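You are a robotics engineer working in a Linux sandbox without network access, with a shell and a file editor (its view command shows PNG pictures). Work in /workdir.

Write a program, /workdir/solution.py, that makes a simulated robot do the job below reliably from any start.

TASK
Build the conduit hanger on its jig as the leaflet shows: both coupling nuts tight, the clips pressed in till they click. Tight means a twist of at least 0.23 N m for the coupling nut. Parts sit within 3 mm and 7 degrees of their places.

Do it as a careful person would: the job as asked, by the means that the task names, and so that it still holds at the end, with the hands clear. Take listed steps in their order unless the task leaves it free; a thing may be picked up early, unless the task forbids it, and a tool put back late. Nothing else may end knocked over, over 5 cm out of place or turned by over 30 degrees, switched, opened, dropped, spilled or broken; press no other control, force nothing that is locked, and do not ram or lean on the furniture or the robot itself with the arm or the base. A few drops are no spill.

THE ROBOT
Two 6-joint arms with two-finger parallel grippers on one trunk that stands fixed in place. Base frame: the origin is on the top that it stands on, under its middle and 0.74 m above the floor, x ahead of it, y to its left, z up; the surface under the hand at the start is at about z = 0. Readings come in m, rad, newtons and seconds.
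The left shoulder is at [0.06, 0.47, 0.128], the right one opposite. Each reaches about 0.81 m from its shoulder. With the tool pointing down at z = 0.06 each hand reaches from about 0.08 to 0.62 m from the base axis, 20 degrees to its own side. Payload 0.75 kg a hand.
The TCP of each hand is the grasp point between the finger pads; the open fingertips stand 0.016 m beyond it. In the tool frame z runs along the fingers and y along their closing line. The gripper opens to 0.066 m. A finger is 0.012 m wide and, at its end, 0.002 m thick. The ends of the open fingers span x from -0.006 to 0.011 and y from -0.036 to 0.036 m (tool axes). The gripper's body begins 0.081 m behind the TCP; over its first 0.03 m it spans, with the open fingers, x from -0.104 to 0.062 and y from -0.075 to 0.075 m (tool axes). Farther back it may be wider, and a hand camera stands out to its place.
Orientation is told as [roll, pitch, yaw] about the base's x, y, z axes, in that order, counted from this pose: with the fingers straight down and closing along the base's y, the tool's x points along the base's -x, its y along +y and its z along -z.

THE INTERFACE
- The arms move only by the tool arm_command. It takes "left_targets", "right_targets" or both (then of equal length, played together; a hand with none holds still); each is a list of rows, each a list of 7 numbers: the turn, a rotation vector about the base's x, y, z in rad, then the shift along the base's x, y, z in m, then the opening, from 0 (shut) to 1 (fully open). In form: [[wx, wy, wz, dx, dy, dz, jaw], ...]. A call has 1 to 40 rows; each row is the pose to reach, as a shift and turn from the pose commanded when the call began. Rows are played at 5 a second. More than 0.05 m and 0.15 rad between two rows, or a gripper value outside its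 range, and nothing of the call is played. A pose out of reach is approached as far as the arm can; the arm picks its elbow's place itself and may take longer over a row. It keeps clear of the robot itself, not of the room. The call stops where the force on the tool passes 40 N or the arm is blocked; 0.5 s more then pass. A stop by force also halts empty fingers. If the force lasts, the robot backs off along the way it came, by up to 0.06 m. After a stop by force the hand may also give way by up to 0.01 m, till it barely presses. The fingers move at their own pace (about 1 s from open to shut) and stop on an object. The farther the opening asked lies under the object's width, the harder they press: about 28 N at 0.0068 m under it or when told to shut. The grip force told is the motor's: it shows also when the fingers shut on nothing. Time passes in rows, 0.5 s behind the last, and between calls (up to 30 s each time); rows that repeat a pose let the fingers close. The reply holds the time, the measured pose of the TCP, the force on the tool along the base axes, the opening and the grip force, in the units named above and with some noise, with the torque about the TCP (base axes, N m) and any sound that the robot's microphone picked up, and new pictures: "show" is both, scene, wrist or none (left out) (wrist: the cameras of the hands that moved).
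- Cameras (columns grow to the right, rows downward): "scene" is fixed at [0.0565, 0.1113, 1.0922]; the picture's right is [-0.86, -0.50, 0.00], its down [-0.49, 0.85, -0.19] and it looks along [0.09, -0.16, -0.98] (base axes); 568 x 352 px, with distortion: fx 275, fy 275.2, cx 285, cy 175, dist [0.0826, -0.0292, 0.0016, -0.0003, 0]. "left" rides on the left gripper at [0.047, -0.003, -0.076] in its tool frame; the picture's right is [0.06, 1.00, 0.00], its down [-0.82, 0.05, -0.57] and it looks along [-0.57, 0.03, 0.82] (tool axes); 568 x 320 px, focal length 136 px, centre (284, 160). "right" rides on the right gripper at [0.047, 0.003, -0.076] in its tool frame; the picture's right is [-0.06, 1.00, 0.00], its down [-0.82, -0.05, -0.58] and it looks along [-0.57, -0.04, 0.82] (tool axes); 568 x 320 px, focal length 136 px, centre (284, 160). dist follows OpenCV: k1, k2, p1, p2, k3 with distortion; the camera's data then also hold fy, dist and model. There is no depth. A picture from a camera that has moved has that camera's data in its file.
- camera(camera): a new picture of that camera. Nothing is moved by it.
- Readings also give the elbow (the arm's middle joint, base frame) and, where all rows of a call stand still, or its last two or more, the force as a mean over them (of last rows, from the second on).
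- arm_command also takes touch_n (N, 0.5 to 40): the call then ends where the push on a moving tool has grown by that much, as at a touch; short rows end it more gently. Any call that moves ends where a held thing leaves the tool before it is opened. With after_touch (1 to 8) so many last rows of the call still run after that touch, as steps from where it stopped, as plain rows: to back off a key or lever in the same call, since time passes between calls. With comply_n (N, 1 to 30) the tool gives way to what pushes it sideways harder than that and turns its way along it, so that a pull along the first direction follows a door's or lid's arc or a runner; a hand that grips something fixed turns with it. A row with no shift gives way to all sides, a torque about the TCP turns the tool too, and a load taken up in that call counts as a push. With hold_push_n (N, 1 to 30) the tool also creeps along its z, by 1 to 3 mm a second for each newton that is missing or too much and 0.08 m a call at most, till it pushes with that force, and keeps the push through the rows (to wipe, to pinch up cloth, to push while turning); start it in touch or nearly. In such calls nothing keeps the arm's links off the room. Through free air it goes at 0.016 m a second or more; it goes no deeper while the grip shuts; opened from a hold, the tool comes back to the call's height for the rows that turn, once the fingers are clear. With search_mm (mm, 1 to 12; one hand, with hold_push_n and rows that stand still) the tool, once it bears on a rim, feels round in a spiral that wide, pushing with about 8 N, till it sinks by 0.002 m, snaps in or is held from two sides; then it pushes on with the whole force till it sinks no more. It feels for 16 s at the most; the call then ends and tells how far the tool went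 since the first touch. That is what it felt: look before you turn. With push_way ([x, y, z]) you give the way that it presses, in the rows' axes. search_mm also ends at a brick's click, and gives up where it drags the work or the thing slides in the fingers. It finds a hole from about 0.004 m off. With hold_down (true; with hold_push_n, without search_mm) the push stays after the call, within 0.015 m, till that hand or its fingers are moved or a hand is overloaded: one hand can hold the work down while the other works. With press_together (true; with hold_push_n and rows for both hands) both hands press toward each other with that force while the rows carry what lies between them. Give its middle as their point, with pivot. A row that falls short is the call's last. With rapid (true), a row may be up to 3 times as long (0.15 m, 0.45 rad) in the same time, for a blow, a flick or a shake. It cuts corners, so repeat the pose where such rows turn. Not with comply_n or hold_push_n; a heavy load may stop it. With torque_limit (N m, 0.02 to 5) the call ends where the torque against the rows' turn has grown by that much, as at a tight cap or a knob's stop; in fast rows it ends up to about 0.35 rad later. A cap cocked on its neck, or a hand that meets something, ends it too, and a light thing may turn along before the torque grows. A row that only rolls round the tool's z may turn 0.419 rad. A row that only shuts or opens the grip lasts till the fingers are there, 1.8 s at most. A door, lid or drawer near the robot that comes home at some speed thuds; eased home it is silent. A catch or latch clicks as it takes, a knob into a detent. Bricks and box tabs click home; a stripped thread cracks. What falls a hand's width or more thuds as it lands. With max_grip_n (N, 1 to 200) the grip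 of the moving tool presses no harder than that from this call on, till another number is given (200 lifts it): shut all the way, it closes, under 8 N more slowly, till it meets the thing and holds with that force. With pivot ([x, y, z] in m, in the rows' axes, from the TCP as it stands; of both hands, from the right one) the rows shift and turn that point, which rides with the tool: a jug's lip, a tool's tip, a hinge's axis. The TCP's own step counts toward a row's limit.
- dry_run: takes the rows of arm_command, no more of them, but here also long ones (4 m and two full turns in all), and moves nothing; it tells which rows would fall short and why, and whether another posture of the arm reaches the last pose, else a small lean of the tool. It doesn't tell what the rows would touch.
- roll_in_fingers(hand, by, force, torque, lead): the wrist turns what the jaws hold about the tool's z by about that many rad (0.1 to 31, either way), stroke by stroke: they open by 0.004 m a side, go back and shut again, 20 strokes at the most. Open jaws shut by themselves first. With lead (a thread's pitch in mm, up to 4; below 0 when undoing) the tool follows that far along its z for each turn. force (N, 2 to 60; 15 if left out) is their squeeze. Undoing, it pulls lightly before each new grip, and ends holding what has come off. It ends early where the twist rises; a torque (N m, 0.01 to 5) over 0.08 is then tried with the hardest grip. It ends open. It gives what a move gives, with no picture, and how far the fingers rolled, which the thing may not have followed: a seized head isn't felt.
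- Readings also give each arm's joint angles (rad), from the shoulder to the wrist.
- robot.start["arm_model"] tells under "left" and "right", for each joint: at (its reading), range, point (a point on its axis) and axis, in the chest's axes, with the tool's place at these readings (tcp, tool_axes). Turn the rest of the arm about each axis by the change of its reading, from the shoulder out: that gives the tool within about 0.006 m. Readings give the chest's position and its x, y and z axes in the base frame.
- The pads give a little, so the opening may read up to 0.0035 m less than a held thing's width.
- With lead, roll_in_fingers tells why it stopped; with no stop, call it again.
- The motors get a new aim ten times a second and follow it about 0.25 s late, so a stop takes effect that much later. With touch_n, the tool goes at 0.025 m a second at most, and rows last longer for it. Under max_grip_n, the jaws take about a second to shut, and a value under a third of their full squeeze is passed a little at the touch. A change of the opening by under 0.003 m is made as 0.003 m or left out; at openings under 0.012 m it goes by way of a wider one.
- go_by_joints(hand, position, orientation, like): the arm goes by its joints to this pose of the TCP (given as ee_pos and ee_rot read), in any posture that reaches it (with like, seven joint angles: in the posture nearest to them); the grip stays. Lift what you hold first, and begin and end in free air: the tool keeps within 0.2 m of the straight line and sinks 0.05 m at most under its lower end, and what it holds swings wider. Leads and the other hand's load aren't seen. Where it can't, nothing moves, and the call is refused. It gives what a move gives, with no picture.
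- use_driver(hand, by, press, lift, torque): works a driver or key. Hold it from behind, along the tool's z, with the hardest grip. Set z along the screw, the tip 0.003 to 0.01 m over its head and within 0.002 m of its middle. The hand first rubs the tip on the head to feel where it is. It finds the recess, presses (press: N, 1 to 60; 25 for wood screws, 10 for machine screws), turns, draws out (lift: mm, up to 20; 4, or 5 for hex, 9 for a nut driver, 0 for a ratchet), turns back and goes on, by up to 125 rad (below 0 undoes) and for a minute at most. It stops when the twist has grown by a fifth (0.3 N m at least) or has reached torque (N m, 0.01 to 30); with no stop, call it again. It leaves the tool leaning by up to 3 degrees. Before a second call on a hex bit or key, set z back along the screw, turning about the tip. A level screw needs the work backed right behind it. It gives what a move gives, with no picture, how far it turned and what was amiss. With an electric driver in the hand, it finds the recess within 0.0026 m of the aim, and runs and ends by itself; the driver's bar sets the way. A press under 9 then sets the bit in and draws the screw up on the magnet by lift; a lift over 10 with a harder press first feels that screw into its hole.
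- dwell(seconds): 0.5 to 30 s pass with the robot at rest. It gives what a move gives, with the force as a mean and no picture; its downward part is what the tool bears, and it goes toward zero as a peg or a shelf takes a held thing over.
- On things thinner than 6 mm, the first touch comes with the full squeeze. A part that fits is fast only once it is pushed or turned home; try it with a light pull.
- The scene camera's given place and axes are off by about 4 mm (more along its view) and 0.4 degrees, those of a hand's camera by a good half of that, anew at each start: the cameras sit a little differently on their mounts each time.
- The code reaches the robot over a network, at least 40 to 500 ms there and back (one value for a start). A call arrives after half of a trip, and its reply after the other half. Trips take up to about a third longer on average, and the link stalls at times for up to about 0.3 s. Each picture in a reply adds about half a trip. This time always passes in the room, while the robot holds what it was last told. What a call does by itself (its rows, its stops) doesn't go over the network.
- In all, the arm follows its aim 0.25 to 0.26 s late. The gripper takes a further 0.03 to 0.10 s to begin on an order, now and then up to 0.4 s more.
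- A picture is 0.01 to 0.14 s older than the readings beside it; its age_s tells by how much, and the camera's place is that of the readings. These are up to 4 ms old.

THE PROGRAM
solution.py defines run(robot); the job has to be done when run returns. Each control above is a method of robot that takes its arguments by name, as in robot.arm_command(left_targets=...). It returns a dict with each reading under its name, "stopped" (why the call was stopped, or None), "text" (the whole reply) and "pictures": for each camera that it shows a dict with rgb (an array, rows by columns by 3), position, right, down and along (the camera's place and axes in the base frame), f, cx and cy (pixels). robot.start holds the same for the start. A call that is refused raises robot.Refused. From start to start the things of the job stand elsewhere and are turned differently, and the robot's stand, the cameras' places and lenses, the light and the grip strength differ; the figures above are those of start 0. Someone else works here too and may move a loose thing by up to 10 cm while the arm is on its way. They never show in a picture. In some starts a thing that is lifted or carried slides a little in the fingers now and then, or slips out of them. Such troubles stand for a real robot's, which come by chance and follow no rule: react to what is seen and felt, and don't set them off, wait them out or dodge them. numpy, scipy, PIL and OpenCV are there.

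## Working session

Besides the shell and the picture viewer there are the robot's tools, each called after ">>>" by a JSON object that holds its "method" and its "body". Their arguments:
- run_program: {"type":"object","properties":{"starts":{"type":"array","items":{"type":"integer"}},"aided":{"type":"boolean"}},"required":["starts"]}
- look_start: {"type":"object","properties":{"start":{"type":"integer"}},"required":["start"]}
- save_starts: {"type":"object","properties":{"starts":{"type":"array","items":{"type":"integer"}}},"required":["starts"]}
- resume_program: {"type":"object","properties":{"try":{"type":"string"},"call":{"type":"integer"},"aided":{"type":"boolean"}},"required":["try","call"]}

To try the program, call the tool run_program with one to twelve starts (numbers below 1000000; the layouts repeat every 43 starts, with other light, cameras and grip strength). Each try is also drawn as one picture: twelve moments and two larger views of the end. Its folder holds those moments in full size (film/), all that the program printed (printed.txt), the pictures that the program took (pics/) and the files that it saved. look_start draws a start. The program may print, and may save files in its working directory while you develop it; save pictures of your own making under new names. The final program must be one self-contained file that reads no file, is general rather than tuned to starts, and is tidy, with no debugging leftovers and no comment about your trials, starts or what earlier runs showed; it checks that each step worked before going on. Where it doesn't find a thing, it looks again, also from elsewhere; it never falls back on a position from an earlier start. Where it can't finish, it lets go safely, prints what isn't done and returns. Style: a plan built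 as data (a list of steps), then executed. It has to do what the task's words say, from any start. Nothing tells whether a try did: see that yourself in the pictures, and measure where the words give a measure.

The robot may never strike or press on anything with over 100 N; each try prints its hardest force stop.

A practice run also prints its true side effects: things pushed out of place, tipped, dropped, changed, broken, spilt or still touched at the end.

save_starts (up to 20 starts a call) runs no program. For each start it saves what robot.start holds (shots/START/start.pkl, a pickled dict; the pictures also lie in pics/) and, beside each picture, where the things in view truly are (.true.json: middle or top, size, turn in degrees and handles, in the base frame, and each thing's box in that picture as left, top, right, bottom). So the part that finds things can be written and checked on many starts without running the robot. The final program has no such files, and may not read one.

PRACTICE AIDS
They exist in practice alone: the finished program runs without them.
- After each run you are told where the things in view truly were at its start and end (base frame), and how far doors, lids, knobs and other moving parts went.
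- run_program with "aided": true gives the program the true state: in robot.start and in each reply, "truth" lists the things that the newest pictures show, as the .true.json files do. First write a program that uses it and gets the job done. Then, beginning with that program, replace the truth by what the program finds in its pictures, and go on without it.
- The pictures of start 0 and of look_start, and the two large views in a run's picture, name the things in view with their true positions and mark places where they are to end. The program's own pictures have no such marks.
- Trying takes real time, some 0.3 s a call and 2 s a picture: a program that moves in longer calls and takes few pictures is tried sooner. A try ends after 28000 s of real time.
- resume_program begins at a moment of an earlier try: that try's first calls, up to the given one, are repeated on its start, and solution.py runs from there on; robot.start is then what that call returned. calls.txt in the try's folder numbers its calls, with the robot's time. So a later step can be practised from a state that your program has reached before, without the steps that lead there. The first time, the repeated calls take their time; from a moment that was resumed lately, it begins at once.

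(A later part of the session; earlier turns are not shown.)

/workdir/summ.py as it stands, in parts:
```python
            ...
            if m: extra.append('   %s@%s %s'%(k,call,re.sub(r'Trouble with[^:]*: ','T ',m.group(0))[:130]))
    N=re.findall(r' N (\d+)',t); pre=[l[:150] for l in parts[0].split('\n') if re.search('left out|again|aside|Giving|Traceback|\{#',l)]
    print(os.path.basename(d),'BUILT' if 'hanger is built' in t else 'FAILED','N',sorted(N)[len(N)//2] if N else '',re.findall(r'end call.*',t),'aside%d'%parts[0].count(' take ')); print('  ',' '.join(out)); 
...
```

```bash
cd /workdir; sed -i "s/re.search('left out/re.search(r'left out/; s/\\\\\[(\[\\\\d.\]+) \\\\S+ \\\\S+\\\\\] \*\\\\n/\\\\[(3[\\\\d.]+|[\\\\d.]+) -?0\\\\.\\\\d\\\\d \\\\S+\\\\] *\\\\n/" summ.py; cut -c1-200 runs/022_start8/printed.txt | awk '/== step 7/{f=1} /== step 10/{f=0} f' | grep -v "^\[5\|/16\.\|truth"; cut -c1-200 runs/022_start3/printed.txt | awk '/== step 6/{f=1} /== step 8/{f=0} f' | grep -v "^\[5\|/16\."
```

```text
== step 7 coupling nut call 235 t 580 cpu 93
 study coupling nut rest 1 0.91 [35 34 34] [-0.5 0.4 5.6 0.2 -0.0 0.5] [188 35 9.3] [-0.3 -0.4 -0.2]
 take left pitch -0 w 20  0.17 101 [-7.4 0.9 0.3 -0.0] Trouble with the coupling nut at -125 mm: the coupling nut has moved.

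== step 7 coupling nut call 238 t 598 cpu 97
 study coupling nut rest 1 0.90 [38 40 40] [0.9 1.1 1.0 0.0 -0.0 -0.2] [188 35 8.6] [0.8 -0.2 -0.5]
 take left pitch 0 w 20  0.31 100 [-14 0.6 -4.4 -0.0] short [1.7 0.9 -1.1] push 0 gap 18.7 N 26
  held 0.36 0.37 114 [-4.3 -5.3 0.2 1.0 -0.3 0.1] h1.3 lower -0.0 aimed -0.6 push 1>6 [-3.9 -0.4 1.6]
  left 0.17 [-9.6 -1.1 1.4 0.0]
 study coupling nut rest 1 0.78 [31 27 27] [-0.3 0.6 1.4 0.0 -0.0 -0.1] [159 221 8.1] [0.1 -0.2 -0.4]
 take left pitch -37 w 20  0.33 111 [-1.0 -0.1 0.1 0.1] short [-0.7 -0.4 -0.2] push 1 gap 18.7 N 25
  held 0.63 0.54 116 [-2.7 8.3 0.3 0.5 -0.3 -2.0] h1.3 lower 1.4 aimed 0.6 push 2>10 [6.4 1.0 -0.7]
  left 0.35 [17 0.5 -2.2 0.1]
 study coupling nut rest 0 0.79 [40 42 42] [-0.9 1.2 13 0.1 -0.1 0.2] [160 219 16] [0.3 0.0 1.0]
 take left pitch 0 w 17 final 0.47 79 [-8.1 -0.2 -0.3 0.1] short [0.6 -0.3 -0.1] push 2 gap 16.2 N 25
  held 0.45 0.49 77 [-1.9 3.6 0.7 -0.3 -0.2 0.4] seat 0.46 352 [1.2 0.3 -0.9 0.5]
  held 0.68 0.69 74 [-1.3 5.3 -0.7 -0.0 -0.1 0.2] seat 0.49 296 [1.5 0.5 -0.7 0.7]
h2.0 h1.5 h2.3 h2.0 h1.4 h0.4 lower -0.1 aimed -3.5 push 1>11 [2.4 -0.1 -0.5]
The twist on the coupling nut at -125 mm came to 0.38 N m.
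  sits 0.36 0.45 76 [-16 13 112 -0.6 0.0 1.2]

== step 8 coupling nut call 364 t 866 cpu 114
 study coupling nut rest 1 0.81 [33 36 36] [0.1 0.9 0.3 0.1 -0.0 0.2] [293 -233 10] [0.3 1.0 1.7]
 take right pitch 45 w 20  0.32 97 [5.2 1.2 0.3 -0.2] short [-0.7 0.5 -0.4] push 1 gap 18.7 N 25
  held 0.66 0.69 101 [3.0 0.5 2.4 0.9 0.1 -1.1] h1.3 lower 2.6 aimed 0.9 push 2>11 [-1.8 -1.0 1.7]
  left 0.35 [1.6 -1.9 3.3 0.3]
 study coupling nut rest 0 0.66 [28 33 33] [0.2 -0.1 -43 -0.1 0.1 -0.4] [180 -258 22] [1.7 -1.1 6.6]
 take right pitch 0 w 17 final 0.35 78 [-2.1 -2.0 -1.3 -0.2] short [0.4 -1.0 0.1] push 2 gap 16.2 N 25
  held 0.41 0.49 78 [30 38 27 0.3 -0.7 2.6] seat 0.49 722 [-7.2 -0.8 -0.2 1.6]
  held 0.40 0.42 80 [-0.6 59 1.1 2.4 -0.0 -1.0] seat 0.45 699 [-4.3 -0.7 -0.3 1.5]
Trouble with the coupling nut at +125 mm: the nut is not in line with the wrist.

== step 8 coupling nut call 387 t 935 cpu 122
  held 0.42 0.50 77 [-28 -108 -14 -4.0 0.7 1.3] h0.9 lower 2.7 aimed 2.5 push 2>7 [-1.6 0.7 -0.6]
  left 0.44 [-6.3 -0.4 -0.8 0.2]
 take right pitch -0 w 17 final 0.33 76 [-0.6 0.8 0.3 0.0] short [0.8 0.2 0.5] push 2 gap 16.2 N 25
  held 0.51 0.49 78 [-1.3 33 -1.3 0.3 0.1 -1.0] seat 0.46 723 [-7.6 -0.9 -0.4 1.4]
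  held 0.44 0.46 76 [0.4 -22 -2.4 -0.5 0.1 -0.3] seat 0.48 746 [-6.2 -0.6 -0.2 1.6]
h1.9 h0.7 lower -0.1 aimed -2.5 push 2>10 [-2.5 0.8 0.1]
h1.6 h2.1 h2.4 h1.8 h0.1 g17.3 0.25/17.3 0.23/17.6 0.24/17.6 0.26/18.0 0.22/18.0 0.24/18.4 back -0.01/18.4
The twist on the coupling nut at +125 mm came to 0.34 N m.
  sits 0.47 0.58 83 [-14 -1.5 37 0.4 0.1 2.6]

== step 9 small clip call 532 t 1190 cpu 127
 study small clip rest 1 0.99 [31 32 32] [-1.2 -2.0 -1.1 -0.0 -0.0 -0.1] [464 -278 18] [2.4 0.5 1.3]
 take right pitch 15 w 31  0.42 187 [11 -0.2 -0.4 -0.1] short [-0.3 -0.1 -0.4] push -2 gap 29.9 N 25
  held 0.34 0.33 209 [-0.7 -49 6.9 -1.0 0.3 0.8] h1.2 lower 0.3 aimed -1.4 push 2>9 [4.1 1.4 1.4]
  left 0.43 [1.8 1.1 0.9 -0.0]
 take left pitch 45 w 31 final 0.24 144 [2.9 0.1 0.4 -0.3] Trouble with the small clip at -75 mm: the small clip has moved.

== step 9 small clip call 548 t 1235 cpu 133
 study small clip rest 1 0.98 [34 34 34] [-0.5 -0.8 -5.0 -0.1 -0.0 -0.1] [401 0.7 11] [-0.2 -0.2 -0.2]
 take left pitch -45 w 31 final 0.31 149 [-7.2 0.6 1.2 -0.1] short [1.0 -0.4 -1.3] push 1 gap 29.9 N 26
  held 0.33 0.34 168 [-1.0 -20 -2.6 -0.1 -0.4 1.0] seat 0.40 831 [-0.9 0.8 -0.4 0.4]
  held 0.36 0.36 167 [0.0 37 0.3 0.9 -0.0 -0.7] seat 0.46 724 [-1.6 0.5 -0.5 0.5]
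h1.5 h0.9 h0.5 lower 5.4 aimed 3.6 push 1>8 [-3.1 0.6 -0.4]
  held 0.34 0.34 173 [-1.7 3.4 0.6 0.0 0.0 0.0] seat 0.47 728 [-1.0 0.7 -0.3 0.3]
h1.0 h0.1 lower 0.7 aimed -5.1 push 0>9 [1.3 0.1 -0.2]
11 15 {#575 heard: snap} 19 snap
  sits 0.41 0.44 149 [1.6 -1.6 23 -0.5 0.3 0.0]

== step 6 saddle washer call 178 t 447 cpu 78
 study saddle washer rest 0 1.39 [54 54 54] [1.5 -0.7 0.6 0.0 0.0 -0.0] [502 316 7.2] [0.7 0.3 0.3]
   truth [500 315   8] -135.0 0 mine [502 316 7.2]
 take left pitch -37 w 52 final 0.00 154 [-0.7 0.2 -0.1 -0.0] Trouble with the saddle washer at +125 mm: the saddle washer has moved.

== step 6 saddle washer call 181 t 467 cpu 82
 study saddle washer rest 3 0.14 [2.0 3.3 3.3] [-0.1 -0.3 12 -0.2 0.0 0.1] [515 304 42] [13 -12 35]
 spot saddle washer 1.37 0.00 [596 329 7.2]
Trouble with the saddle washer at +125 mm: no saddle washer lies where one was seen.

== step 6 saddle washer call 186 t 485 cpu 89
 study saddle washer rest 0 1.32 [50 50 50] [1.1 1.3 0.2 -0.0 0.0 -0.0] [596 329 7.1] [0.1 0.1 -0.1]
   truth [595 328   8] -135.0 0 mine [596 329 7.1]
 take left pitch 30 w 40  0.65 142 [0.6 0.6 -0.2 -0.4] short [-2.7 0.9 -1.7] push -1 gap 39.5 N 23
  held 0.58 0.57 160 [1.9 -0.5 -0.8 -0.4 0.1 -0.3] h0.9 lower 0.4 aimed -4.0 push 0>8 [9.1 0.7 -1.4]
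  left 0.47 [9.0 0.3 -1.2 -0.1]
   truth [159 -82   8] 121.0 0 mine [160 -81 7.9]
 take right pitch -15 w 52 final 0.57 136 [2.2 0.3 0.3 0.6] short [-0.1 -0.8 1.2] push 3 gap 51.8 N 23
  held 0.78 0.77 144 [2.8 3.2 -2.7 -0.2 -0.0 0.0] seat 0.71 246 [1.0 1.1 -1.1 0.1]
  held 0.71 0.71 144 [1.7 0.3 0.3 0.0 0.0 -0.1] seat 0.68 245 [-0.2 0.8 -1.1 0.8]
h1.5 h1.3 h0.9 h0.7 lower -1.2 aimed -5.8 push 0>11 [-6.0 0.5 1.3]
   truth [ 281 -175   49] 90.0 0 mine [282 -175 50]
  sits 0.68 0.70 119 [0.2 -0.2 -10 0.3 0.9 -0.9]

== step 7 coupling nut call 225 t 580 cpu 96
 study coupling nut rest 1 0.83 [44 46 46] [0.4 0.8 0.4 0.0 -0.0 -0.2] [412 -132 7.6] [-4.1 -3.0 -0.5]
   truth [ 412 -133    9] -142.0 90 mine [412 -132 7.6]
 take right pitch -0 w 20  0.33 97 [-11 0.3 0.3 -0.0] short [0.1 1.0 0.7] push 1 gap 18.5 N 23
  held 0.45 0.46 110 [0.4 8.5 1.8 -0.2 0.1 -0.6] h0.9 lower -0.4 aimed -1.9 push 2>9 [2.4 -0.7 -0.2]
  left 0.32 [-3.7 -1.2 -0.5 -0.0]
   truth [398 -62   9] -99.0 90 mine [399 -60 8.5]
 study coupling nut rest 1 0.65 [32 32 32] [0.2 0.3 2.0 0.0 0.0 -0.0] [398 -60 7.8] [-0.6 0.1 -0.6]
   truth [398 -62   9] -99.0 90 mine [398 -60 7.8]
 take left pitch 45 w 20  0.38 94 [-10 0.8 -1.5 0.2] short [-0.4 0.5 -0.4] push 1 gap 18.5 N 22
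  held 0.55 0.58 82 [-0.2 11 0.7 1.1 0.1 -0.8] h0.3 lower -0.1 aimed -2.1 push 1>7 [1.3 -0.2 -0.4]
  left 0.47 [7.1 -0.5 -0.7 0.0]
 take left pitch 0 w 17 final 0.60 75 [16 0.2 0.1 0.0] short [0.8 -0.9 -0.4] push 2 gap 16.1 N 23
  held 0.75 0.73 69 [1.2 -0.6 -0.8 -0.0 0.1 -0.4] seat 0.69 318 [0.6 1.0 -0.4 0.3]
  held 0.58 0.60 67 [3.7 5.0 -0.3 0.2 -0.1 -0.1] seat 0.69 331 [1.8 1.0 -0.4 0.3]
h0.8 h0.8 h0.2 lower -0.2 aimed -2.9 push 1>11 [-1.2 -0.6 -0.5]
h0.8 g17.8 0.21/17.8 0.22/17.8 0.23/18.2 0.19/18.2 0.20/18.5 0.19/18.5 0.12/18.5 0.19/18.5 0.14/18.5 0.14/18.5 0.15/18.5 0.09/18.5 0.05/18.5 0.07/18.5 0.08/18.2 0.03/18.2 0.01/17.8 0.01/17.8 -0.06/17.
The twist on the coupling nut at -125 mm came to 0.32 N m.
   truth [280  75  72] 145.0 180 mine [282 76 72]
  sits 0.46 0.59 76 [-1.0 3.9 92 -0.5 0.4 1.4]
```

```bash
cd /workdir; ls; ls runs | tail -8; wc -l src/*; cat mk.py; cat note.py; cat rec.py
```

```text
arm0.py
armx.py
ba.py
ba0.pkl
bd.pkl
bd2.pkl
body.pkl
cal0.pkl
cal10.pkl
cal3.pkl
cal8.pkl
clip_pics.pkl
dev.py
e1.py
ed.py
exp.py
exp0.py
exp_main.py
jigs.pkl
kin.py
mk.py
mk.sh
note.py
o1.txt
o2.txt
pics
plan_test.py
rec.py
rp.py
runs
shots
solution.py
src
start0
summ.py
t1.py
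t10.py
t11.py
t12.py
t13.py
t14.py
t15.py
t16.py
t17.py
t18.py
t19.py
t2.py
t20.py
t21.py
t22.py
t23.py
t24.py
t25.py
t26.py
t3.py
t4.py
t5.py
t6.py
t7.py
t8.py
t9.py
tools.py
v
vis0.py
018_start0
019_start0
020_start0
021_start0
022_start0
022_start3
022_start5
022_start8
   142 src/a_geometry.py
   130 src/b_shapes.py
   275 src/c_vision.py
   209 src/d_arm.py
   117 src/e_grips.py
   254 src/f_bench.py
   111 src/g_looking.py
   224 src/h_survey.py
   187 src/i_handling.py
   159 src/j_fitting.py
   147 src/k_job.py
  1955 total
"""mk.py [run call] [last=N]  builds the dev solution (optionally resuming from a saved state); mk.py final builds the clean one"""
import sys,glob,zlib,base64,re
a=[x for x in sys.argv[1:] if '=' not in x]; o=dict(x.split('=') for x in sys.argv[1:] if '=' in x)
s=''.join(open(f).read() for f in sorted(glob.glob('/workdir/src/*.py')))
if a==['final']:
    s=''.join(l for l in s.splitlines(True) if not l.strip().startswith('note('))
else:
    s+=open('/workdir/note.py').read()
    if a: s+="import zlib,base64; _G['call']=%d; _G['state']=zlib.decompress(base64.b64decode(%r))\n"%(int(a[1]),base64.b64encode(zlib.compress(open('/workdir/runs/%s/state%s.pkl'%tuple(a),'rb').read())))
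    if 'last' in o: s+="_G['last']=%s\n"%o['last']
    if 'extra' in o: s+=open(o['extra']).read()
    s+=open('/workdir/rec.py').read()
open(o.get('out','/workdir/solution.py'),'w').write(s); compile(s,'solution.py','exec'); print(len(s.splitlines()),'lines')


import pickle as _pk, time as _tm, os as _os
np.set_printoptions(linewidth=250, formatter={'float': lambda x: '%.1f' % x if abs(x) < 10 else '%.0f' % x})
_NAMES = {'hex bolt': 'bolt', 'slotted strut': 'strut', 'small conduit clip': 'small clip', 'large conduit clip': 'large clip'}
_G = {}
def _state(b):
    return _pk.dumps(([{k: v for k, v in a.__dict__.items() if k not in ('robot', 'reply', 'held')} | {'held': b.bench.parts.index(a.held) if a.held else None} for a in b.arms], b.bench.jig, b.bench.leaflet, np.packbits(b.bench.clutter), [{**p.__dict__, 'kind': p.kind.name} for p in b.bench.parts], {PLAN.index(s): b.bench.parts.index(p) for s, p in b.done.items()}))
def _restore(robot, data):
    arms, jig, leaflet, clutter, parts, done = _pk.loads(data); h = Builder.__new__(Builder); h.robot = robot; h.bench = b = Bench(); h.arms = []; h.doubts = []
    b.jig = jig; b.stand_leaflet(leaflet); b.clutter = np.unpackbits(clutter).reshape(MAP_SHAPE) > 0
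    for d in parts: p = Part(KINDS[d['kind']], d['pose']); p.__dict__.update({**d, 'kind': p.kind}); b.parts.append(p)
    for d in arms: a = Arm.__new__(Arm); a.__dict__ = d; a.robot = robot; a.held = None if d['held'] is None else b.parts[d['held']]; a.take(robot.start); h.arms.append(a)
    h.done = {PLAN[k]: b.parts[i] for k, i in done.items()}
    return h
def note(*a, pictures=None, looker=None, tell=None, step=None, builder=None, **k):
    r = _G['robot']
    if pictures is not None:
        _pk.dump(([{k: (cv2.imencode('.png', v)[1] if k == 'rgb' else np.packbits(v) if k == 'free' else v) for k, v in p.__dict__.items() if k != 'inks'} for p in pictures], looker.bench.jig, looker.bench.leaflet), open('survey.pkl', 'wb'))
    elif tell is not None:
        ts = [t for t in r.truth if _NAMES.get(t['name'], t['name']) == tell.kind.name]
        if ts: t = min(ts, key=lambda t: length(np.array(t['centre']) - tell.middle)); print('   truth', (np.array(t['centre']) * 1e3).round().astype(int), t['yaw'], t['tilt'], 'mine', tell.middle * 1e3)
    elif step is not None:
        open('state%d.pkl' % r.n, 'wb').write(_state(builder)); print('\n== step', PLAN.index(step), step.part, 'call', r.n, 't %.0f' % r.time, 'cpu %.0f' % _tm.process_time(), flush=True)
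        if PLAN.index(step) >= _G.get('last', 99): raise SystemExit
    else: print(*a, **k)


class Recorder:
    def __init__(s, robot, n=0): s.r=robot; s.start=robot.start; s.Refused=robot.Refused; s.f=open('log.pkl','wb'); s.n=n; s.truth=[]; s.time=0; s.put('start',{},robot.start)
    def put(s,name,k,r):
        s.time=r.get('time_s',s.time)
        if r['pictures']: s.truth=r.get('truth',[])
        for l in r.get('text','').split('\n'):
            if l.startswith(('heard','stopped')): print('{#%d %s}'%(s.n,l[:150]),end=' ')
        r=dict(r); r['pictures']={c:{**p,'rgb':cv2.imencode('.png',p['rgb'],[cv2.IMWRITE_PNG_COMPRESSION,1])[1]} for c,p in r['pictures'].items()}
        _pk.dump((name,k,r),s.f); s.f.flush()
    def __getattr__(s,name):
        def call(**k):
            s.n+=1
            try: r=getattr(s.r,name)(**k)
            except s.r.Refused as e: s.put(name,k,{'refused':str(e),'pictures':{}}); raise
            s.put(name,k,r); return r
        return call
_run=run
def run(robot):
    r=_G['robot']=Recorder(robot,_G.get('call',0))
    if 'state' in _G:
        h=_restore(r,_G['state']); h.survey=h.make_room=lambda:None; globals()['Builder']=lambda robot:h
    try: _run(r)
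    except SystemExit: pass
    print('end call %d t %.0f cpu %.0f'%(r.n,r.time,_tm.process_time()))
```

```bash
cd /workdir; cat src/a_geometry.py src/b_shapes.py
```

```text
"""Builds the conduit hanger on its jig with two arms, guided by the hand cameras."""
import collections
import copy
import itertools

import cv2
import numpy as np
from scipy import fft, ndimage
from scipy.optimize import least_squares
from scipy.spatial import cKDTree
from scipy.spatial.transform import Rotation

MM = 1e-3
DEG = np.pi / 180
UP = np.array([0.0, 0.0, 1.0])


class Trouble(Exception):
    """A step did not work out; the caller may look again and retry."""


# ---------------------------------------------------------------- rigid motions

def rot_x(a):
    c, s = np.cos(a), np.sin(a)
    return np.array([[1, 0, 0], [0, c, -s], [0, s, c]])


def rot_y(a):
    c, s = np.cos(a), np.sin(a)
    return np.array([[c, 0, s], [0, 1, 0], [-s, 0, c]])


def rot_z(a):
    c, s = np.cos(a), np.sin(a)
    return np.array([[c, -s, 0], [s, c, 0], [0, 0, 1]])


def frame(turn=None, place=(0, 0, 0)):
    T = np.eye(4)
    if turn is not None:
        T[:3, :3] = turn
    T[:3, 3] = place
    return T


def shift(x=0.0, y=0.0, z=0.0):
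    return frame(None, (x, y, z))


def inverse(T):
    return frame(T[:3, :3].T, -T[:3, :3].T @ T[:3, 3])


def carry(T, points):
    return np.asarray(points) @ T[:3, :3].T + T[:3, 3]


def nudged(T, step):
    """T turned about its own origin by step[:3] and shifted by step[3:], both in the outer axes."""
    return frame(Rotation.from_rotvec(step[:3]).as_matrix() @ T[:3, :3], T[:3, 3] + step[3:])


def step_to(A, B):
    """The step that nudges B onto A."""
    return np.r_[Rotation.from_matrix(A[:3, :3] @ B[:3, :3].T).as_rotvec(), A[:3, 3] - B[:3, 3]]


def length(v):
    return float(np.linalg.norm(v))


FINGERS_DOWN = np.diag([-1.0, 1.0, -1.0])


def tool_pose(place, yaw=0.0, pitch=0.0, roll=0.0):
    return frame(rot_z(yaw) @ rot_y(pitch) @ rot_x(roll) @ FINGERS_DOWN, place)


# ---------------------------------------------------------------- kinematics

SIDE = {'left': 1, 'right': -1}
UPPER_ARM, FOREARM, HAND = np.array([0.0596, 0.0, 0.3]), 0.3, 0.1998


def shoulder(side):
    return np.array([0.06, 0.47 * SIDE[side], 0.128])


def chain(q, side):
    """The tool's pose, and a point on and the direction of each joint's axis."""
    base = rot_z(q[0])
    upper = base @ rot_y(q[1])
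    fore = upper @ rot_y(q[2])
    rolled = fore @ rot_z(q[3])
    bent = rolled @ rot_y(q[4])
    start = shoulder(side)
    elbow = start + upper @ UPPER_ARM
    wrist = elbow + fore[:, 2] * FOREARM
    points = np.array([start, start, elbow, wrist, wrist, wrist])
    axes = np.array([UP, base[:, 1], base[:, 1], fore[:, 2], rolled[:, 1], bent[:, 2]])
    return frame(bent @ rot_z(q[5]), wrist + bent[:, 2] * HAND), points, axes


def forward(q, side):
    return chain(q, side)[0]


def jacobian(q, side, point=None):
    T, points, axes = chain(q, side)
    return np.vstack([axes.T, np.cross(axes, (T[:3, 3] if point is None else point) - points).T])


def joints_for(T, side):
    """Joint angles for a pose or a stack of poses, elbow up; NaN where the arm is too short."""
    turn = T[..., :3, :3]
    wrist = T[..., :3, 3] - turn[..., 2] * HAND - shoulder(side)
    out, span = np.hypot(wrist[..., 0], wrist[..., 1]), length(UPPER_ARM)
    crook = np.arctan2(UPPER_ARM[0], UPPER_ARM[2])
    with np.errstate(invalid='ignore'):
        bend = np.arccos((out ** 2 + wrist[..., 2] ** 2 - span ** 2 - FOREARM ** 2) / (2 * span * FOREARM))
    q0 = np.arctan2(wrist[..., 1], wrist[..., 0])
    q1 = np.arctan2(out, wrist[..., 2]) - np.arctan2(FOREARM * np.sin(bend), span + FOREARM * np.cos(bend)) - crook
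    q2 = bend + crook
    c, s, ce, se = (v[..., None] for v in (np.cos(q0), np.sin(q0), np.cos(q1 + q2), np.sin(q1 + q2)))
    ahead = c * turn[..., 0, :] + s * turn[..., 1, :]
    x, y = ce * ahead - se * turn[..., 2, :], c * turn[..., 1, :] - s * turn[..., 0, :]
    z = se * ahead + ce * turn[..., 2, :]
    return np.stack([q0, q1, q2, np.arctan2(y[..., 2], x[..., 2]), np.arccos(np.clip(z[..., 2], -1, 1)),
                     np.arctan2(z[..., 1], -z[..., 0])], -1)


def gravity_torques(q, side):
    """Roughly what the arm's own weight asks of each joint, in N m."""
    T, points, axes = chain(q, side)
    masses = [(1, 1.0, (points[0] + points[2]) / 2), (2, 1.0, (points[2] + points[3]) / 2),
              (5, 0.9, points[3] + 0.07 * T[:3, 2] - 0.015 * T[:3, 0])]
    torques = np.zeros(6)
    for last, mass, centre in masses:
        arm = centre - points
        torques[:last + 1] += (9.8 * mass * (arm[:, 0] * axes[:, 1] - arm[:, 1] * axes[:, 0]))[:last + 1]
    return torques


# ---------------------------------------------------------------- shapes (outlines in mm)

def rectangle(width, depth, x=0.0, y=0.0):
    return np.array([[-width, -depth], [width, -depth], [width, depth], [-width, depth]]) / 2 + [x, y]


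def arc(radius, angles, x=0.0, y=0.0):
    return np.c_[radius * np.cos(angles) + x, radius * np.sin(angles) + y]


def circle(diameter, x=0.0):
    return arc(diameter / 2, np.arange(16) * np.pi / 8, x)


def hexagon(across_flats):
    return arc(across_flats / np.sqrt(3), (np.arange(6) + 0.5) * np.pi / 3)


SIDEWAYS = frame(rot_x(np.pi / 2))


class Prism:
    """An outline with holes, drawn out along the z of its own axes."""

    def __init__(self, outline, low, high, holes=(), axes=np.eye(4)):
        loops = [np.asarray(outline) * MM] + [np.asarray(hole)[::-1] * MM for hole in holes]
        self.corners = np.vstack(loops)
        self.sides = np.vstack([np.roll(loop, -1, 0) - loop for loop in loops])
        self.sides_before = np.vstack([loop - np.roll(loop, 1, 0) for loop in loops])
        self.low, self.high, self.axes, self.back = low * MM, high * MM, axes, inverse(axes)
        self.rings = [carry(axes, np.c_[loops[0], np.full(len(loops[0]), z)]) for z in (self.low, self.high)]

    def edges(self):
        """Each edge as its start, its run and the normals of its two faces."""
        for corner, side, before in zip(self.corners, self.sides, self.sides_before):
            out, out_before = (np.r_[s[1], -s[0], 0] / length(s) for s in (side, before))
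            for start, *ways in ((np.r_[corner, self.high], np.r_[side, 0], UP, out),
                                 (np.r_[corner, self.low], np.r_[side, 0], -UP, out),
                                 (np.r_[corner, self.low], UP * (self.high - self.low), out_before, out)):
                yield carry(self.axes, start), *(self.axes[:3, :3] @ way for way in ways)

    def contains(self, points):
        p = carry(self.back, points)
        with np.errstate(all='ignore'):
            share = (p[:, 1:2] - self.corners[:, 1]) / self.sides[:, 1]
            crossed = (share >= 0) & (share < 1) & (self.corners[:, 0] + share * self.sides[:, 0] > p[:, :1])
        return (crossed.sum(1) % 2 == 1) & (p[:, 2] > self.low) & (p[:, 2] < self.high)

    def hit(self, origin, rays):
        """How many ray lengths lie between the origin and the prism; infinite for a miss."""
        o, d = carry(self.back, origin), rays @ self.back[:3, :3].T
        e, w = self.sides, self.corners - o[:2]
        with np.errstate(all='ignore'):
            det = d[:, :1] * e[:, 1] - d[:, 1:2] * e[:, 0]
            t = (w[:, 0] * e[:, 1] - w[:, 1] * e[:, 0]) / det
            share = (w[:, 0] * d[:, 1:2] - w[:, 1] * d[:, :1]) / det
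            crossed, z = (share >= 0) & (share < 1), o[2] + t * d[:, 2:]
            first = np.where(crossed & (t > 0) & (z >= self.low) & (z <= self.high), t, np.inf).min(1)
            for level in (self.low, self.high):
                cap = (level - o[2]) / d[:, 2]
                inside = (crossed & (t > cap[:, None])).sum(1) % 2 == 1
                first = np.where(inside & (cap > 0) & (cap < first), cap, first)
        return first


class Solid:
    """A union of prisms in one colour class, with points about 1 mm apart along its true edges."""

    def __init__(self, ink, *prisms):
        self.ink, self.prisms = ink, prisms
        rows = []
        for start, run, n1, n2 in itertools.chain(*(prism.edges() for prism in prisms)):
            count = max(1, round(length(run) / MM))
            rows += [(start + run * (k + 0.5) / count, run / count, n1, n2) for k in range(count)]
        points, runs, n1, n2 = np.array(rows).transpose(1, 0, 2)
        across = np.cross(runs, n1) / np.linalg.norm(runs, axis=1, keepdims=True)
        filled = sum(self.contains(points + 0.1 * MM * (np.cos(a) * n1 + np.sin(a) * across)) * 1
                     for a in (np.arange(8) + 0.5) * np.pi / 4)
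        blunt = (n1 * n2).sum(1) > 0.8
        real = np.where(blunt, filled < 6, (filled != 4) & (filled != 8))
        self.points, self.runs, self.n1, self.n2 = points[real], runs[real], n1[real], n2[real]
        self.sharp, self.rank = ~blunt[real], np.arange(real.sum()) * 0.6180340 % 1
        self.corners = np.vstack([ring for prism in prisms for ring in prism.rings])
        self.centre = (self.corners.min(0) + self.corners.max(0)) / 2
        self.radius = np.linalg.norm(self.corners - self.centre, axis=1).max()

    def contains(self, points):
        return np.any([prism.contains(points) for prism in self.prisms], 0)

    def hit(self, origin, rays):
        to_centre = self.centre - origin
        along = rays @ to_centre / np.linalg.norm(rays, axis=1)
        near = np.nonzero(to_centre @ to_centre - along ** 2 < self.radius ** 2)[0]
        first = np.full(len(rays), np.inf)
        if len(near):
            first[near] = np.min([prism.hit(origin, rays[near]) for prism in self.prisms], 0)
        return first


def clip_solid(ink, radius):
    angles, middle = np.radians(np.linspace(-217, 37, 11)), radius + 10.7
    ring = np.vstack([arc(radius + 0.1, angles, 0, middle), arc(radius - 3.9, angles[::-1], 0, middle)])
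    return Solid(ink, Prism(ring, -11, 11, axes=SIDEWAYS), Prism(rectangle(30.5, 22), 8, 13.3),
                 Prism(rectangle(25.7, 11), 0, 8))


BOARD_TOP, TRAY_FLOOR, TRAY_RIM, HALF_SPAN = 18 * MM, 24.4 * MM, 27.9 * MM, 125 * MM
POCKET = Solid('dark', Prism(rectangle(51, 51), 18, 27.9, [rectangle(45, 45)]),
               Prism(rectangle(45, 45), 18, 24.4, [hexagon(18)]))
BOARD = Solid(None, Prism(rectangle(320, 80), 0, 18))
TAB, LABEL = Solid(None, Prism(rectangle(26, 28), 0, 6)), Solid(None, Prism(rectangle(136, 17), 17, 18))
LEAFLET_WIDTH, LEAFLET_DEPTH, LEAFLET_HEIGHT = 420, 193, 265
LEAFLET = Solid(None, Prism([[-LEAFLET_DEPTH / 2, 0], [LEAFLET_DEPTH / 2, 0], [0, LEAFLET_HEIGHT]],
                            -LEAFLET_WIDTH / 2, LEAFLET_WIDTH / 2, axes=SIDEWAYS))
OWN_BODY = [(Solid(None, Prism(circle(96), 0, 60)), np.eye(4)),
            *[(Solid(None, Prism(circle(206), 0, 20)), shift(*shoulder(side)[:2])) for side in SIDE]]
SOLIDS = {
    'bolt': Solid('metal', Prism(hexagon(17), 0, 6.4), Prism(circle(10), 6.4, 48)),
    'square washer': Solid('yellow', Prism(rectangle(41, 41), 0, 6, [circle(11.4)])),
    'strut': Solid('metal', Prism(rectangle(300, 41), 19, 21, [circle(11.5, x) for x in (-125, 125)]
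                                  + [rectangle(26.9, 13.7, x) for x in (-75, -25, 25, 75)]),
                   *[Prism(rectangle(300, 2, 0, y), 0, 19) for y in (-19.5, 19.5)]),
    'saddle washer': Solid('green', Prism(rectangle(40, 52), 10.6, 16, [circle(11.4)]),
                           *[Prism(rectangle(40, 4.5, 0, y), 0, 10.6) for y in (-23.75, 23.75)]),
    'coupling nut': Solid('metal', Prism(hexagon(17), 0, 30, [circle(10)])),
    'small clip': clip_solid('blue', 15.5),
    'large clip': clip_solid('orange', 19),
}
```

```bash
cd /workdir; cat src/c_vision.py
```

```text
# ---------------------------------------------------------------- pictures

FINGER_OUTLINE = np.array([[0, -1, 18], [10, -1, 16], [10, -3, 16], [20, -28, -37], [27, -8, -45], [27, -60, -45],
                           [29, -200, -52], [0, -200, -70], [-13, -5, -71], [-22, -6, -57]]) * MM


def soft(x):
    return 1 / (1 + np.exp(-np.clip(x, -20, 20)))


INKS = {
    'green': lambda red, blue, light: soft((-red - 0.33) / 0.06) * soft((0.4 - blue) / 0.08),
    'blue': lambda red, blue, light: soft((blue - 0.55) / 0.08) * soft((-red - 0.2) / 0.08),
    'orange': lambda red, blue, light: soft((red - 0.32 + 0.05 * np.minimum(light, 0)) / 0.05),
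    'yellow': lambda red, blue, light: (soft((-blue - 0.42 + 0.55 * np.minimum(light, 0.3)) / 0.07)
                                        * soft((0.24 - red) / 0.04)),
    'dark': lambda red, blue, light: (np.maximum(soft((-light - 0.4) / 0.08) * soft((blue - red - 0.1) / 0.05),
                                                 soft((-light - 1.4) / 0.15))
                                      * soft((red + 0.38) / 0.05) * soft((0.4 - red) / 0.05)),
    'metal': lambda red, blue, light: (soft((blue - red - 0.17) / 0.04) * soft((red + 0.36) / 0.05)
                                       * soft((0.5 - blue) / 0.05) * soft((light + 1) / 0.15)),
}


class Picture:
    """A hand camera's picture, with the camera's pose and a mask of what the fingers leave in view."""

    def __init__(self, shot, q, tool, mount, gap):
        self.rgb, self.focal, self.middle = shot['rgb'], shot['f'], np.array([shot['cx'], shot['cy']]) - 0.5
        self.size = np.array(self.rgb.shape[1::-1])
        self.q, self.pose = q, tool @ mount
        fingers = np.zeros(self.rgb.shape[:2], np.uint8)
        for way in (1, -1):
            corners = self.pixels(carry(inverse(mount), (FINGER_OUTLINE - [0, gap / 2, 0]) * [1, way, 1]))
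            for patch in ([0, 1, 2, 3, 4, 9], [4, 5, 6, 7, 8, 9]):
                cv2.fillConvexPoly(fingers, cv2.convexHull(corners[patch].round().astype(np.int32)), 1)
        self.free = cv2.dilate(fingers, cv2.getStructuringElement(cv2.MORPH_ELLIPSE, (7, 7))) == 0
        colours = self.rgb[:170:2, ::2][self.free[:170:2, ::2]] + 8.0
        warmth = np.log(colours[:, 0] / colours[:, 2])
        wooden = (colours[:, 1] > 88) & (warmth > 0.15) & (warmth < 0.65)
        self.wood = np.median(colours[wooden] if wooden.any() else colours, 0).astype(np.float32)
        self.inks = {}

    def pixels(self, points):
        return points[..., :2] / np.maximum(points[..., 2:], 1e-3) * self.focal + self.middle

    def project(self, world_points):
        return self.pixels(carry(inverse(self.pose), world_points))

    def rays(self, pixels):
        return np.c_[(pixels - self.middle) / self.focal, np.ones(len(pixels))]

    def without(self, items):
        """This picture with the outlines of some posed solids masked out."""
        hidden = np.zeros(self.free.shape, np.uint8)
        for solid, pose in items:
            points = carry(inverse(self.pose) @ pose, solid.points[::3])
            pixels = self.pixels(points[points[:, 2] > 0.01])
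            if len(pixels):
                cv2.fillConvexPoly(hidden, cv2.convexHull(pixels.round().astype(np.int32)), 1)
        rest = copy.copy(self)
        rest.free = self.free & (cv2.dilate(hidden, np.ones((5, 5), np.uint8)) == 0)
        return rest

    def shows(self, pixels, border=3):
        inside = ((pixels > border) & (pixels < self.size - 1 - border)).all(1)
        column, row = np.clip(pixels.round(), 0, self.size - 1).astype(int).T
        return inside & self.free[row, column]

    def tints(self):
        """Redness, blueness and lightness as log ratios to the table's wood."""
        logs = np.log((cv2.GaussianBlur(self.rgb.astype(np.float32), (0, 0), 0.6) + 8) / self.wood)
        return logs[..., 0] - logs[..., 1], logs[..., 2] - logs[..., 1], logs[..., 1]

    def edges(self):
        logs = np.log(cv2.GaussianBlur(self.rgb.astype(np.float32), (0, 0), 1.0) + 20)
        return np.sqrt(sum(cv2.Sobel(logs, -1, *way) ** 2 for way in ((1, 0), (0, 1))).mean(2)) / 8

    def ink(self, name):
        if name not in self.inks:
            self.inks[name] = (INKS[name](*self.tints()) * 255).astype(np.uint8)
        return self.inks[name]


def sampled(image, pixels):
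    return cv2.remap(image, pixels.astype(np.float32), None, cv2.INTER_CUBIC,
                     borderMode=cv2.BORDER_REPLICATE).astype(np.float32)


def first_hits(items, rays):
    """Distances along camera rays to solids posed in the camera's axes."""
    first = np.full(len(rays), np.inf)
    for solid, pose in items:
        back = inverse(pose)
        first = np.minimum(first, solid.hit(back[:3, 3], rays @ back[:3, :3].T))
    return first


def visible_edges(picture, item, scene, spacing=2.0):
    """Edge points of one solid in the camera's axes, their normals in the picture, and the side that it fills."""
    solid, pose = item
    to_eye = inverse(pose)[:3, 3] - solid.points
    faces1, faces2 = (to_eye * solid.n1).sum(1) > 0, (to_eye * solid.n2).sum(1) > 0
    chosen = np.nonzero((faces1 != faces2) | (faces1 & solid.sharp))[0]
    points = carry(pose, solid.points[chosen])
    pixels = picture.pixels(points)
    runs = picture.pixels(points + solid.runs[chosen] @ pose[:3, :3].T) - pixels
    span = np.linalg.norm(runs, axis=1)
    keep = (points[:, 2] > 0.02) & (solid.rank[chosen] < span / spacing) & picture.shows(pixels)
    points, pixels, normals = points[keep], pixels[keep], runs[keep, ::-1] * [1, -1] / span[keep, None]
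    keep = first_hits(scene, points) > 1 - 0.5 * MM / np.linalg.norm(points, axis=1)
    points, pixels, normals = points[keep], pixels[keep], normals[keep]
    filled = []
    for way in (-0.8, 0.8):
        rays = picture.rays(pixels + way * normals)
        own = first_hits([item], rays)
        filled.append(np.isfinite(own) * 1.0)
    return points, normals, filled[0] - filled[1]


class Evidence:
    """For each visible edge point of some solids: how it moves with their pose, and the picture across it."""

    STEP = 0.5

    def __init__(self, pictures, members, pose, others, spread):
        found = []
        for picture in pictures:
            back = inverse(picture.pose)
            items = [(solid, back @ pose @ offset) for solid, offset in members]
            scene = items + [(solid, back @ place) for solid, place in others]
            edges = [visible_edges(picture, item, scene) for item in items]
            points, normals, sides = (np.concatenate(column) for column in zip(*edges))
            if len(points) > 3:
                pull = np.c_[normals, -(normals * points[:, :2]).sum(1) / points[:, 2]] * picture.focal / points[:, 2:]
                pull = pull @ picture.pose[:3, :3].T
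                slopes = np.c_[np.cross(carry(picture.pose, points) - pose[:3, 3], pull), pull]
                inks = np.concatenate([[solid.ink] * len(edge[0]) for (solid, _), edge in zip(members, edges)])
                found.append((picture, picture.pixels(points), normals, sides, inks, slopes))
        self.count = sum(len(entry[1]) for entry in found)
        if self.count:
            self.slopes = np.vstack([entry[5] for entry in found])
            self.outer = np.concatenate([entry[3] for entry in found]) != 0
            self.doubt = np.sqrt(np.percentile(((self.slopes @ spread) * self.slopes).sum(1), 90))
            self.reach = np.clip(np.ceil(2.5 * self.doubt), 2, 14)
            self.offsets = np.arange(-self.reach, self.reach + 0.1, self.STEP)
            columns = zip(*(self.profiles(*entry[:5]) for entry in found))
            self.contrast, self.strength, self.weight = (np.concatenate(column) for column in columns)

    def profiles(self, picture, pixels, normals, sides, inks):
        offsets = np.arange(-self.reach - 1.5, self.reach + 1.6, self.STEP)
        lines = pixels[:, None] + normals[:, None] * offsets[:, None]
        along = (normals[:, ::-1] * [1, -1])[:, None]
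        colours = sum(sampled(picture.rgb, lines + k * along) for k in (-1, 0, 1)) / 3
        contrast = np.linalg.norm(colours[:, 4:-2] - colours[:, 2:-4], axis=2)
        strength = contrast ** 2 / (contrast ** 2 + 18 ** 2)
        for name in set(inks):
            rows = (inks == name) & (sides != 0)
            if rows.any():
                ink = sampled(picture.ink(name), lines[rows]) / 255
                fall = (ink[:, :-6] - ink[:, 6:]) * sides[rows, None]
                strength[rows] *= np.clip(0.6 + fall, 0.3, 1) if name == 'metal' else np.clip(0.15 + fall, 0.05, 1)
        strength *= picture.shows(lines[:, 3:-3].reshape(-1, 2), 0).reshape(strength.shape)
        distance, index = cKDTree(pixels).query(pixels, 8, distance_upper_bound=3.2)
        index = index.clip(0, len(pixels) - 1)
        apart = abs(((pixels[index] - pixels[:, None]) * normals[:, None]).sum(2))
        parallel = abs((normals[index] * normals[:, None]).sum(2)) > 0.9
        crowded = (np.isfinite(distance) & parallel & (apart > 0.5) & (apart < 2.2)).any(1)
        return contrast, strength, np.where(sides != 0, np.where(crowded, 0.5, 1.0), np.where(crowded, 0.05, 0.4))

    def search(self, home, spread, rng):
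        """The step that lays most edge points on edges of the picture, by narrowing random trials."""
        stiffness, mean, cover = np.linalg.inv(spread), home, spread * 1.5
        rows = rng.permutation(self.count)[:300]
        for blur in (self.doubt / 2.5, self.doubt / 4, self.doubt / 8, 0.3, 0.2):
            gain = ndimage.gaussian_filter1d(self.strength[rows], max(blur, 0.2) / self.STEP, axis=1, mode='constant')
            gain = np.pad(gain * (self.weight[rows, None] * (1 + blur) * self.count / len(rows)), ((0, 0), (1, 1)))
            steps = mean + rng.normal(size=(700, 6)) @ np.linalg.cholesky(cover).T
            cells = ((steps @ self.slopes[rows].T + self.reach) / self.STEP + 1.5).astype(int).clip(0, gain.shape[1] - 1)
            merit = gain[np.arange(len(rows)), cells].sum(1) - (((steps - home) @ stiffness) * (steps - home)).sum(1)
            best = steps[np.argsort(-merit)[:25]]
            mean, cover = best[:8].mean(0), np.cov(best.T) + 0.15 * cover
        return mean

    def settle(self, home, spread):
        """Least squares onto the nearest edges: the step, its information and the share of edges that agree."""
        c, rows = self.contrast, np.arange(self.count)
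        peak = np.pad((c[:, 1:-1] >= c[:, :-2]) & (c[:, 1:-1] > c[:, 2:]), ((0, 0), (1, 1)))
        k = (self.strength * peak * np.exp(-0.5 * (self.offsets / 1.1) ** 2)).argmax(1).clip(1, c.shape[1] - 2)
        before, top, after = c[rows, k - 1], c[rows, k], c[rows, k + 1]
        seen = self.offsets[k] + self.STEP * np.clip((before - after) / np.minimum(2 * (before - 2 * top + after), -1e-6),
                                                     -0.5, 0.5)
        trust, stiffness, step = self.strength[rows, k] * peak[rows, k], np.linalg.inv(spread), np.zeros(6)
        for width in (1.0, 0.6, 0.45, 0.45):
            agree = trust / (1 + ((seen - self.slopes @ step) / width) ** 2)
            weights = agree * self.weight / 0.7 ** 2
            information = self.slopes.T @ (self.slopes * weights[:, None])
            step = np.linalg.solve(information + stiffness, self.slopes.T @ (weights * seen) + stiffness @ home)
        return step, information, (agree * self.weight).sum() / self.weight.sum()


class Fit:
    """The pose of a rigid group of solids that best matches the pictures, near a guess with a given spread."""

    def __init__(self, pictures, members, guess, spread, others=()):
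        self.pose, self.information, self.support, self.count = guess, np.zeros((6, 6)), 0.0, 0
        rng, window = np.random.default_rng(0), spread
        for stage in range(4):
            evidence = Evidence(pictures, members, self.pose, others, window)
            if evidence.count < 8:
                self.support = 0.0
                break
            home = step_to(guess, self.pose)
            if stage < 2 and evidence.doubt > 0.7:
                step = evidence.search(home if stage == 0 else np.zeros(6), window, rng)
                window = window * min(0.5, max(0.25, 0.6 / evidence.doubt)) ** 2
            else:
                step, self.information, self.support = evidence.settle(home, spread)
                self.count, window = evidence.count, window * 1e-2
            self.pose = nudged(self.pose, step)
        self.spread = np.linalg.inv(self.information + np.linalg.inv(spread))


def spread_of(tilt, turn, slide, rise):
    """A covariance from doubts in degrees and millimetres."""
    return np.diag(np.r_[np.array([tilt, tilt, turn]) * DEG, np.array([slide, slide, rise]) * MM] ** 2)


def spread_about(spread, axes, pivot, point):
    """A covariance given in some axes and about a pivot, as one in the base's axes about another point."""
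    lever = np.kron(np.eye(2), axes)
    lever[3:, :3] = np.cross(axes.T, point - pivot).T
    return lever @ spread @ lever.T


class Patch:
    """A square of a level plane as several pictures show it in one ink, to try silhouettes against."""

    def __init__(self, pictures, ink, centre, half, cell=MM):
        self.centre, self.cell, self.half = np.asarray(centre), cell, round(half / cell)
        steps = np.arange(-self.half, self.half + 1) * cell
        places = (self.centre + np.dstack([*np.meshgrid(steps, steps), np.zeros((len(steps),) * 2)])).reshape(-1, 3)
        self.views, self.shape = [], (fft.next_fast_len(len(steps), True),) * 2
        for picture in pictures:
            pixels = picture.project(places)
            shown = picture.shows(pixels).reshape(len(steps), -1).astype(np.float32)
            if shown.mean() > 0.1:
                inked = sampled(picture.ink(ink), pixels.reshape(*shown.shape, 2)) / 255
                self.views.append((picture.pose[:3, 3], fft.rfft2(np.array([inked * shown, shown]), self.shape)))

    def silhouette(self, eye, items, half):
        mask = np.zeros((2 * half + 1,) * 2, np.uint8)
        for solid, pose in items:
            for prism in solid.prisms:
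                rays = carry(pose, np.array(prism.rings)) - eye
                hits = eye + rays * (self.centre[2] - eye[2]) / np.minimum(rays[..., 2:], -1e-3)
                low, high = (((hits - self.centre)[..., :2] / self.cell + half) * 8).round().astype(np.int32)
                for face in [low, high, *np.stack([low, high, np.roll(high, 1, 0), np.roll(low, 1, 0)], 1)]:
                    cv2.fillPoly(mask, [face], 1, shift=3)
        return mask

    def match(self, members, pose, reach):
        """The level shift of solids that best covers the ink and leaves a band around them bare: (merit, pose)."""
        steps = round(reach / self.cell)
        spectra = np.zeros((2, 2, self.shape[0], self.shape[1] // 2 + 1), np.complex64)
        for eye, images in self.views:
            inside = self.silhouette(eye, [(solid, pose @ offset) for solid, offset in members], self.half - steps)
            band = cv2.dilate(inside, np.ones((2 * max(2, round(4 * MM / self.cell)) + 1,) * 2, np.uint8)) - inside
            spectra += fft.rfft2(np.float32([inside, band]), self.shape).conj()[:, None] * images
        (ink, area), (band_ink, band_area) = fft.irfft2(spectra, self.shape)[..., :2 * steps + 1, :2 * steps + 1]
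        merit = 1.3 * ink / (area + 0.3 * area.max() + 1) - band_ink / (band_area + 1)
        row, column = np.array(np.unravel_index(merit.argmax(), merit.shape)) - steps
        return merit.max(), shift(column * self.cell, row * self.cell) @ pose
```

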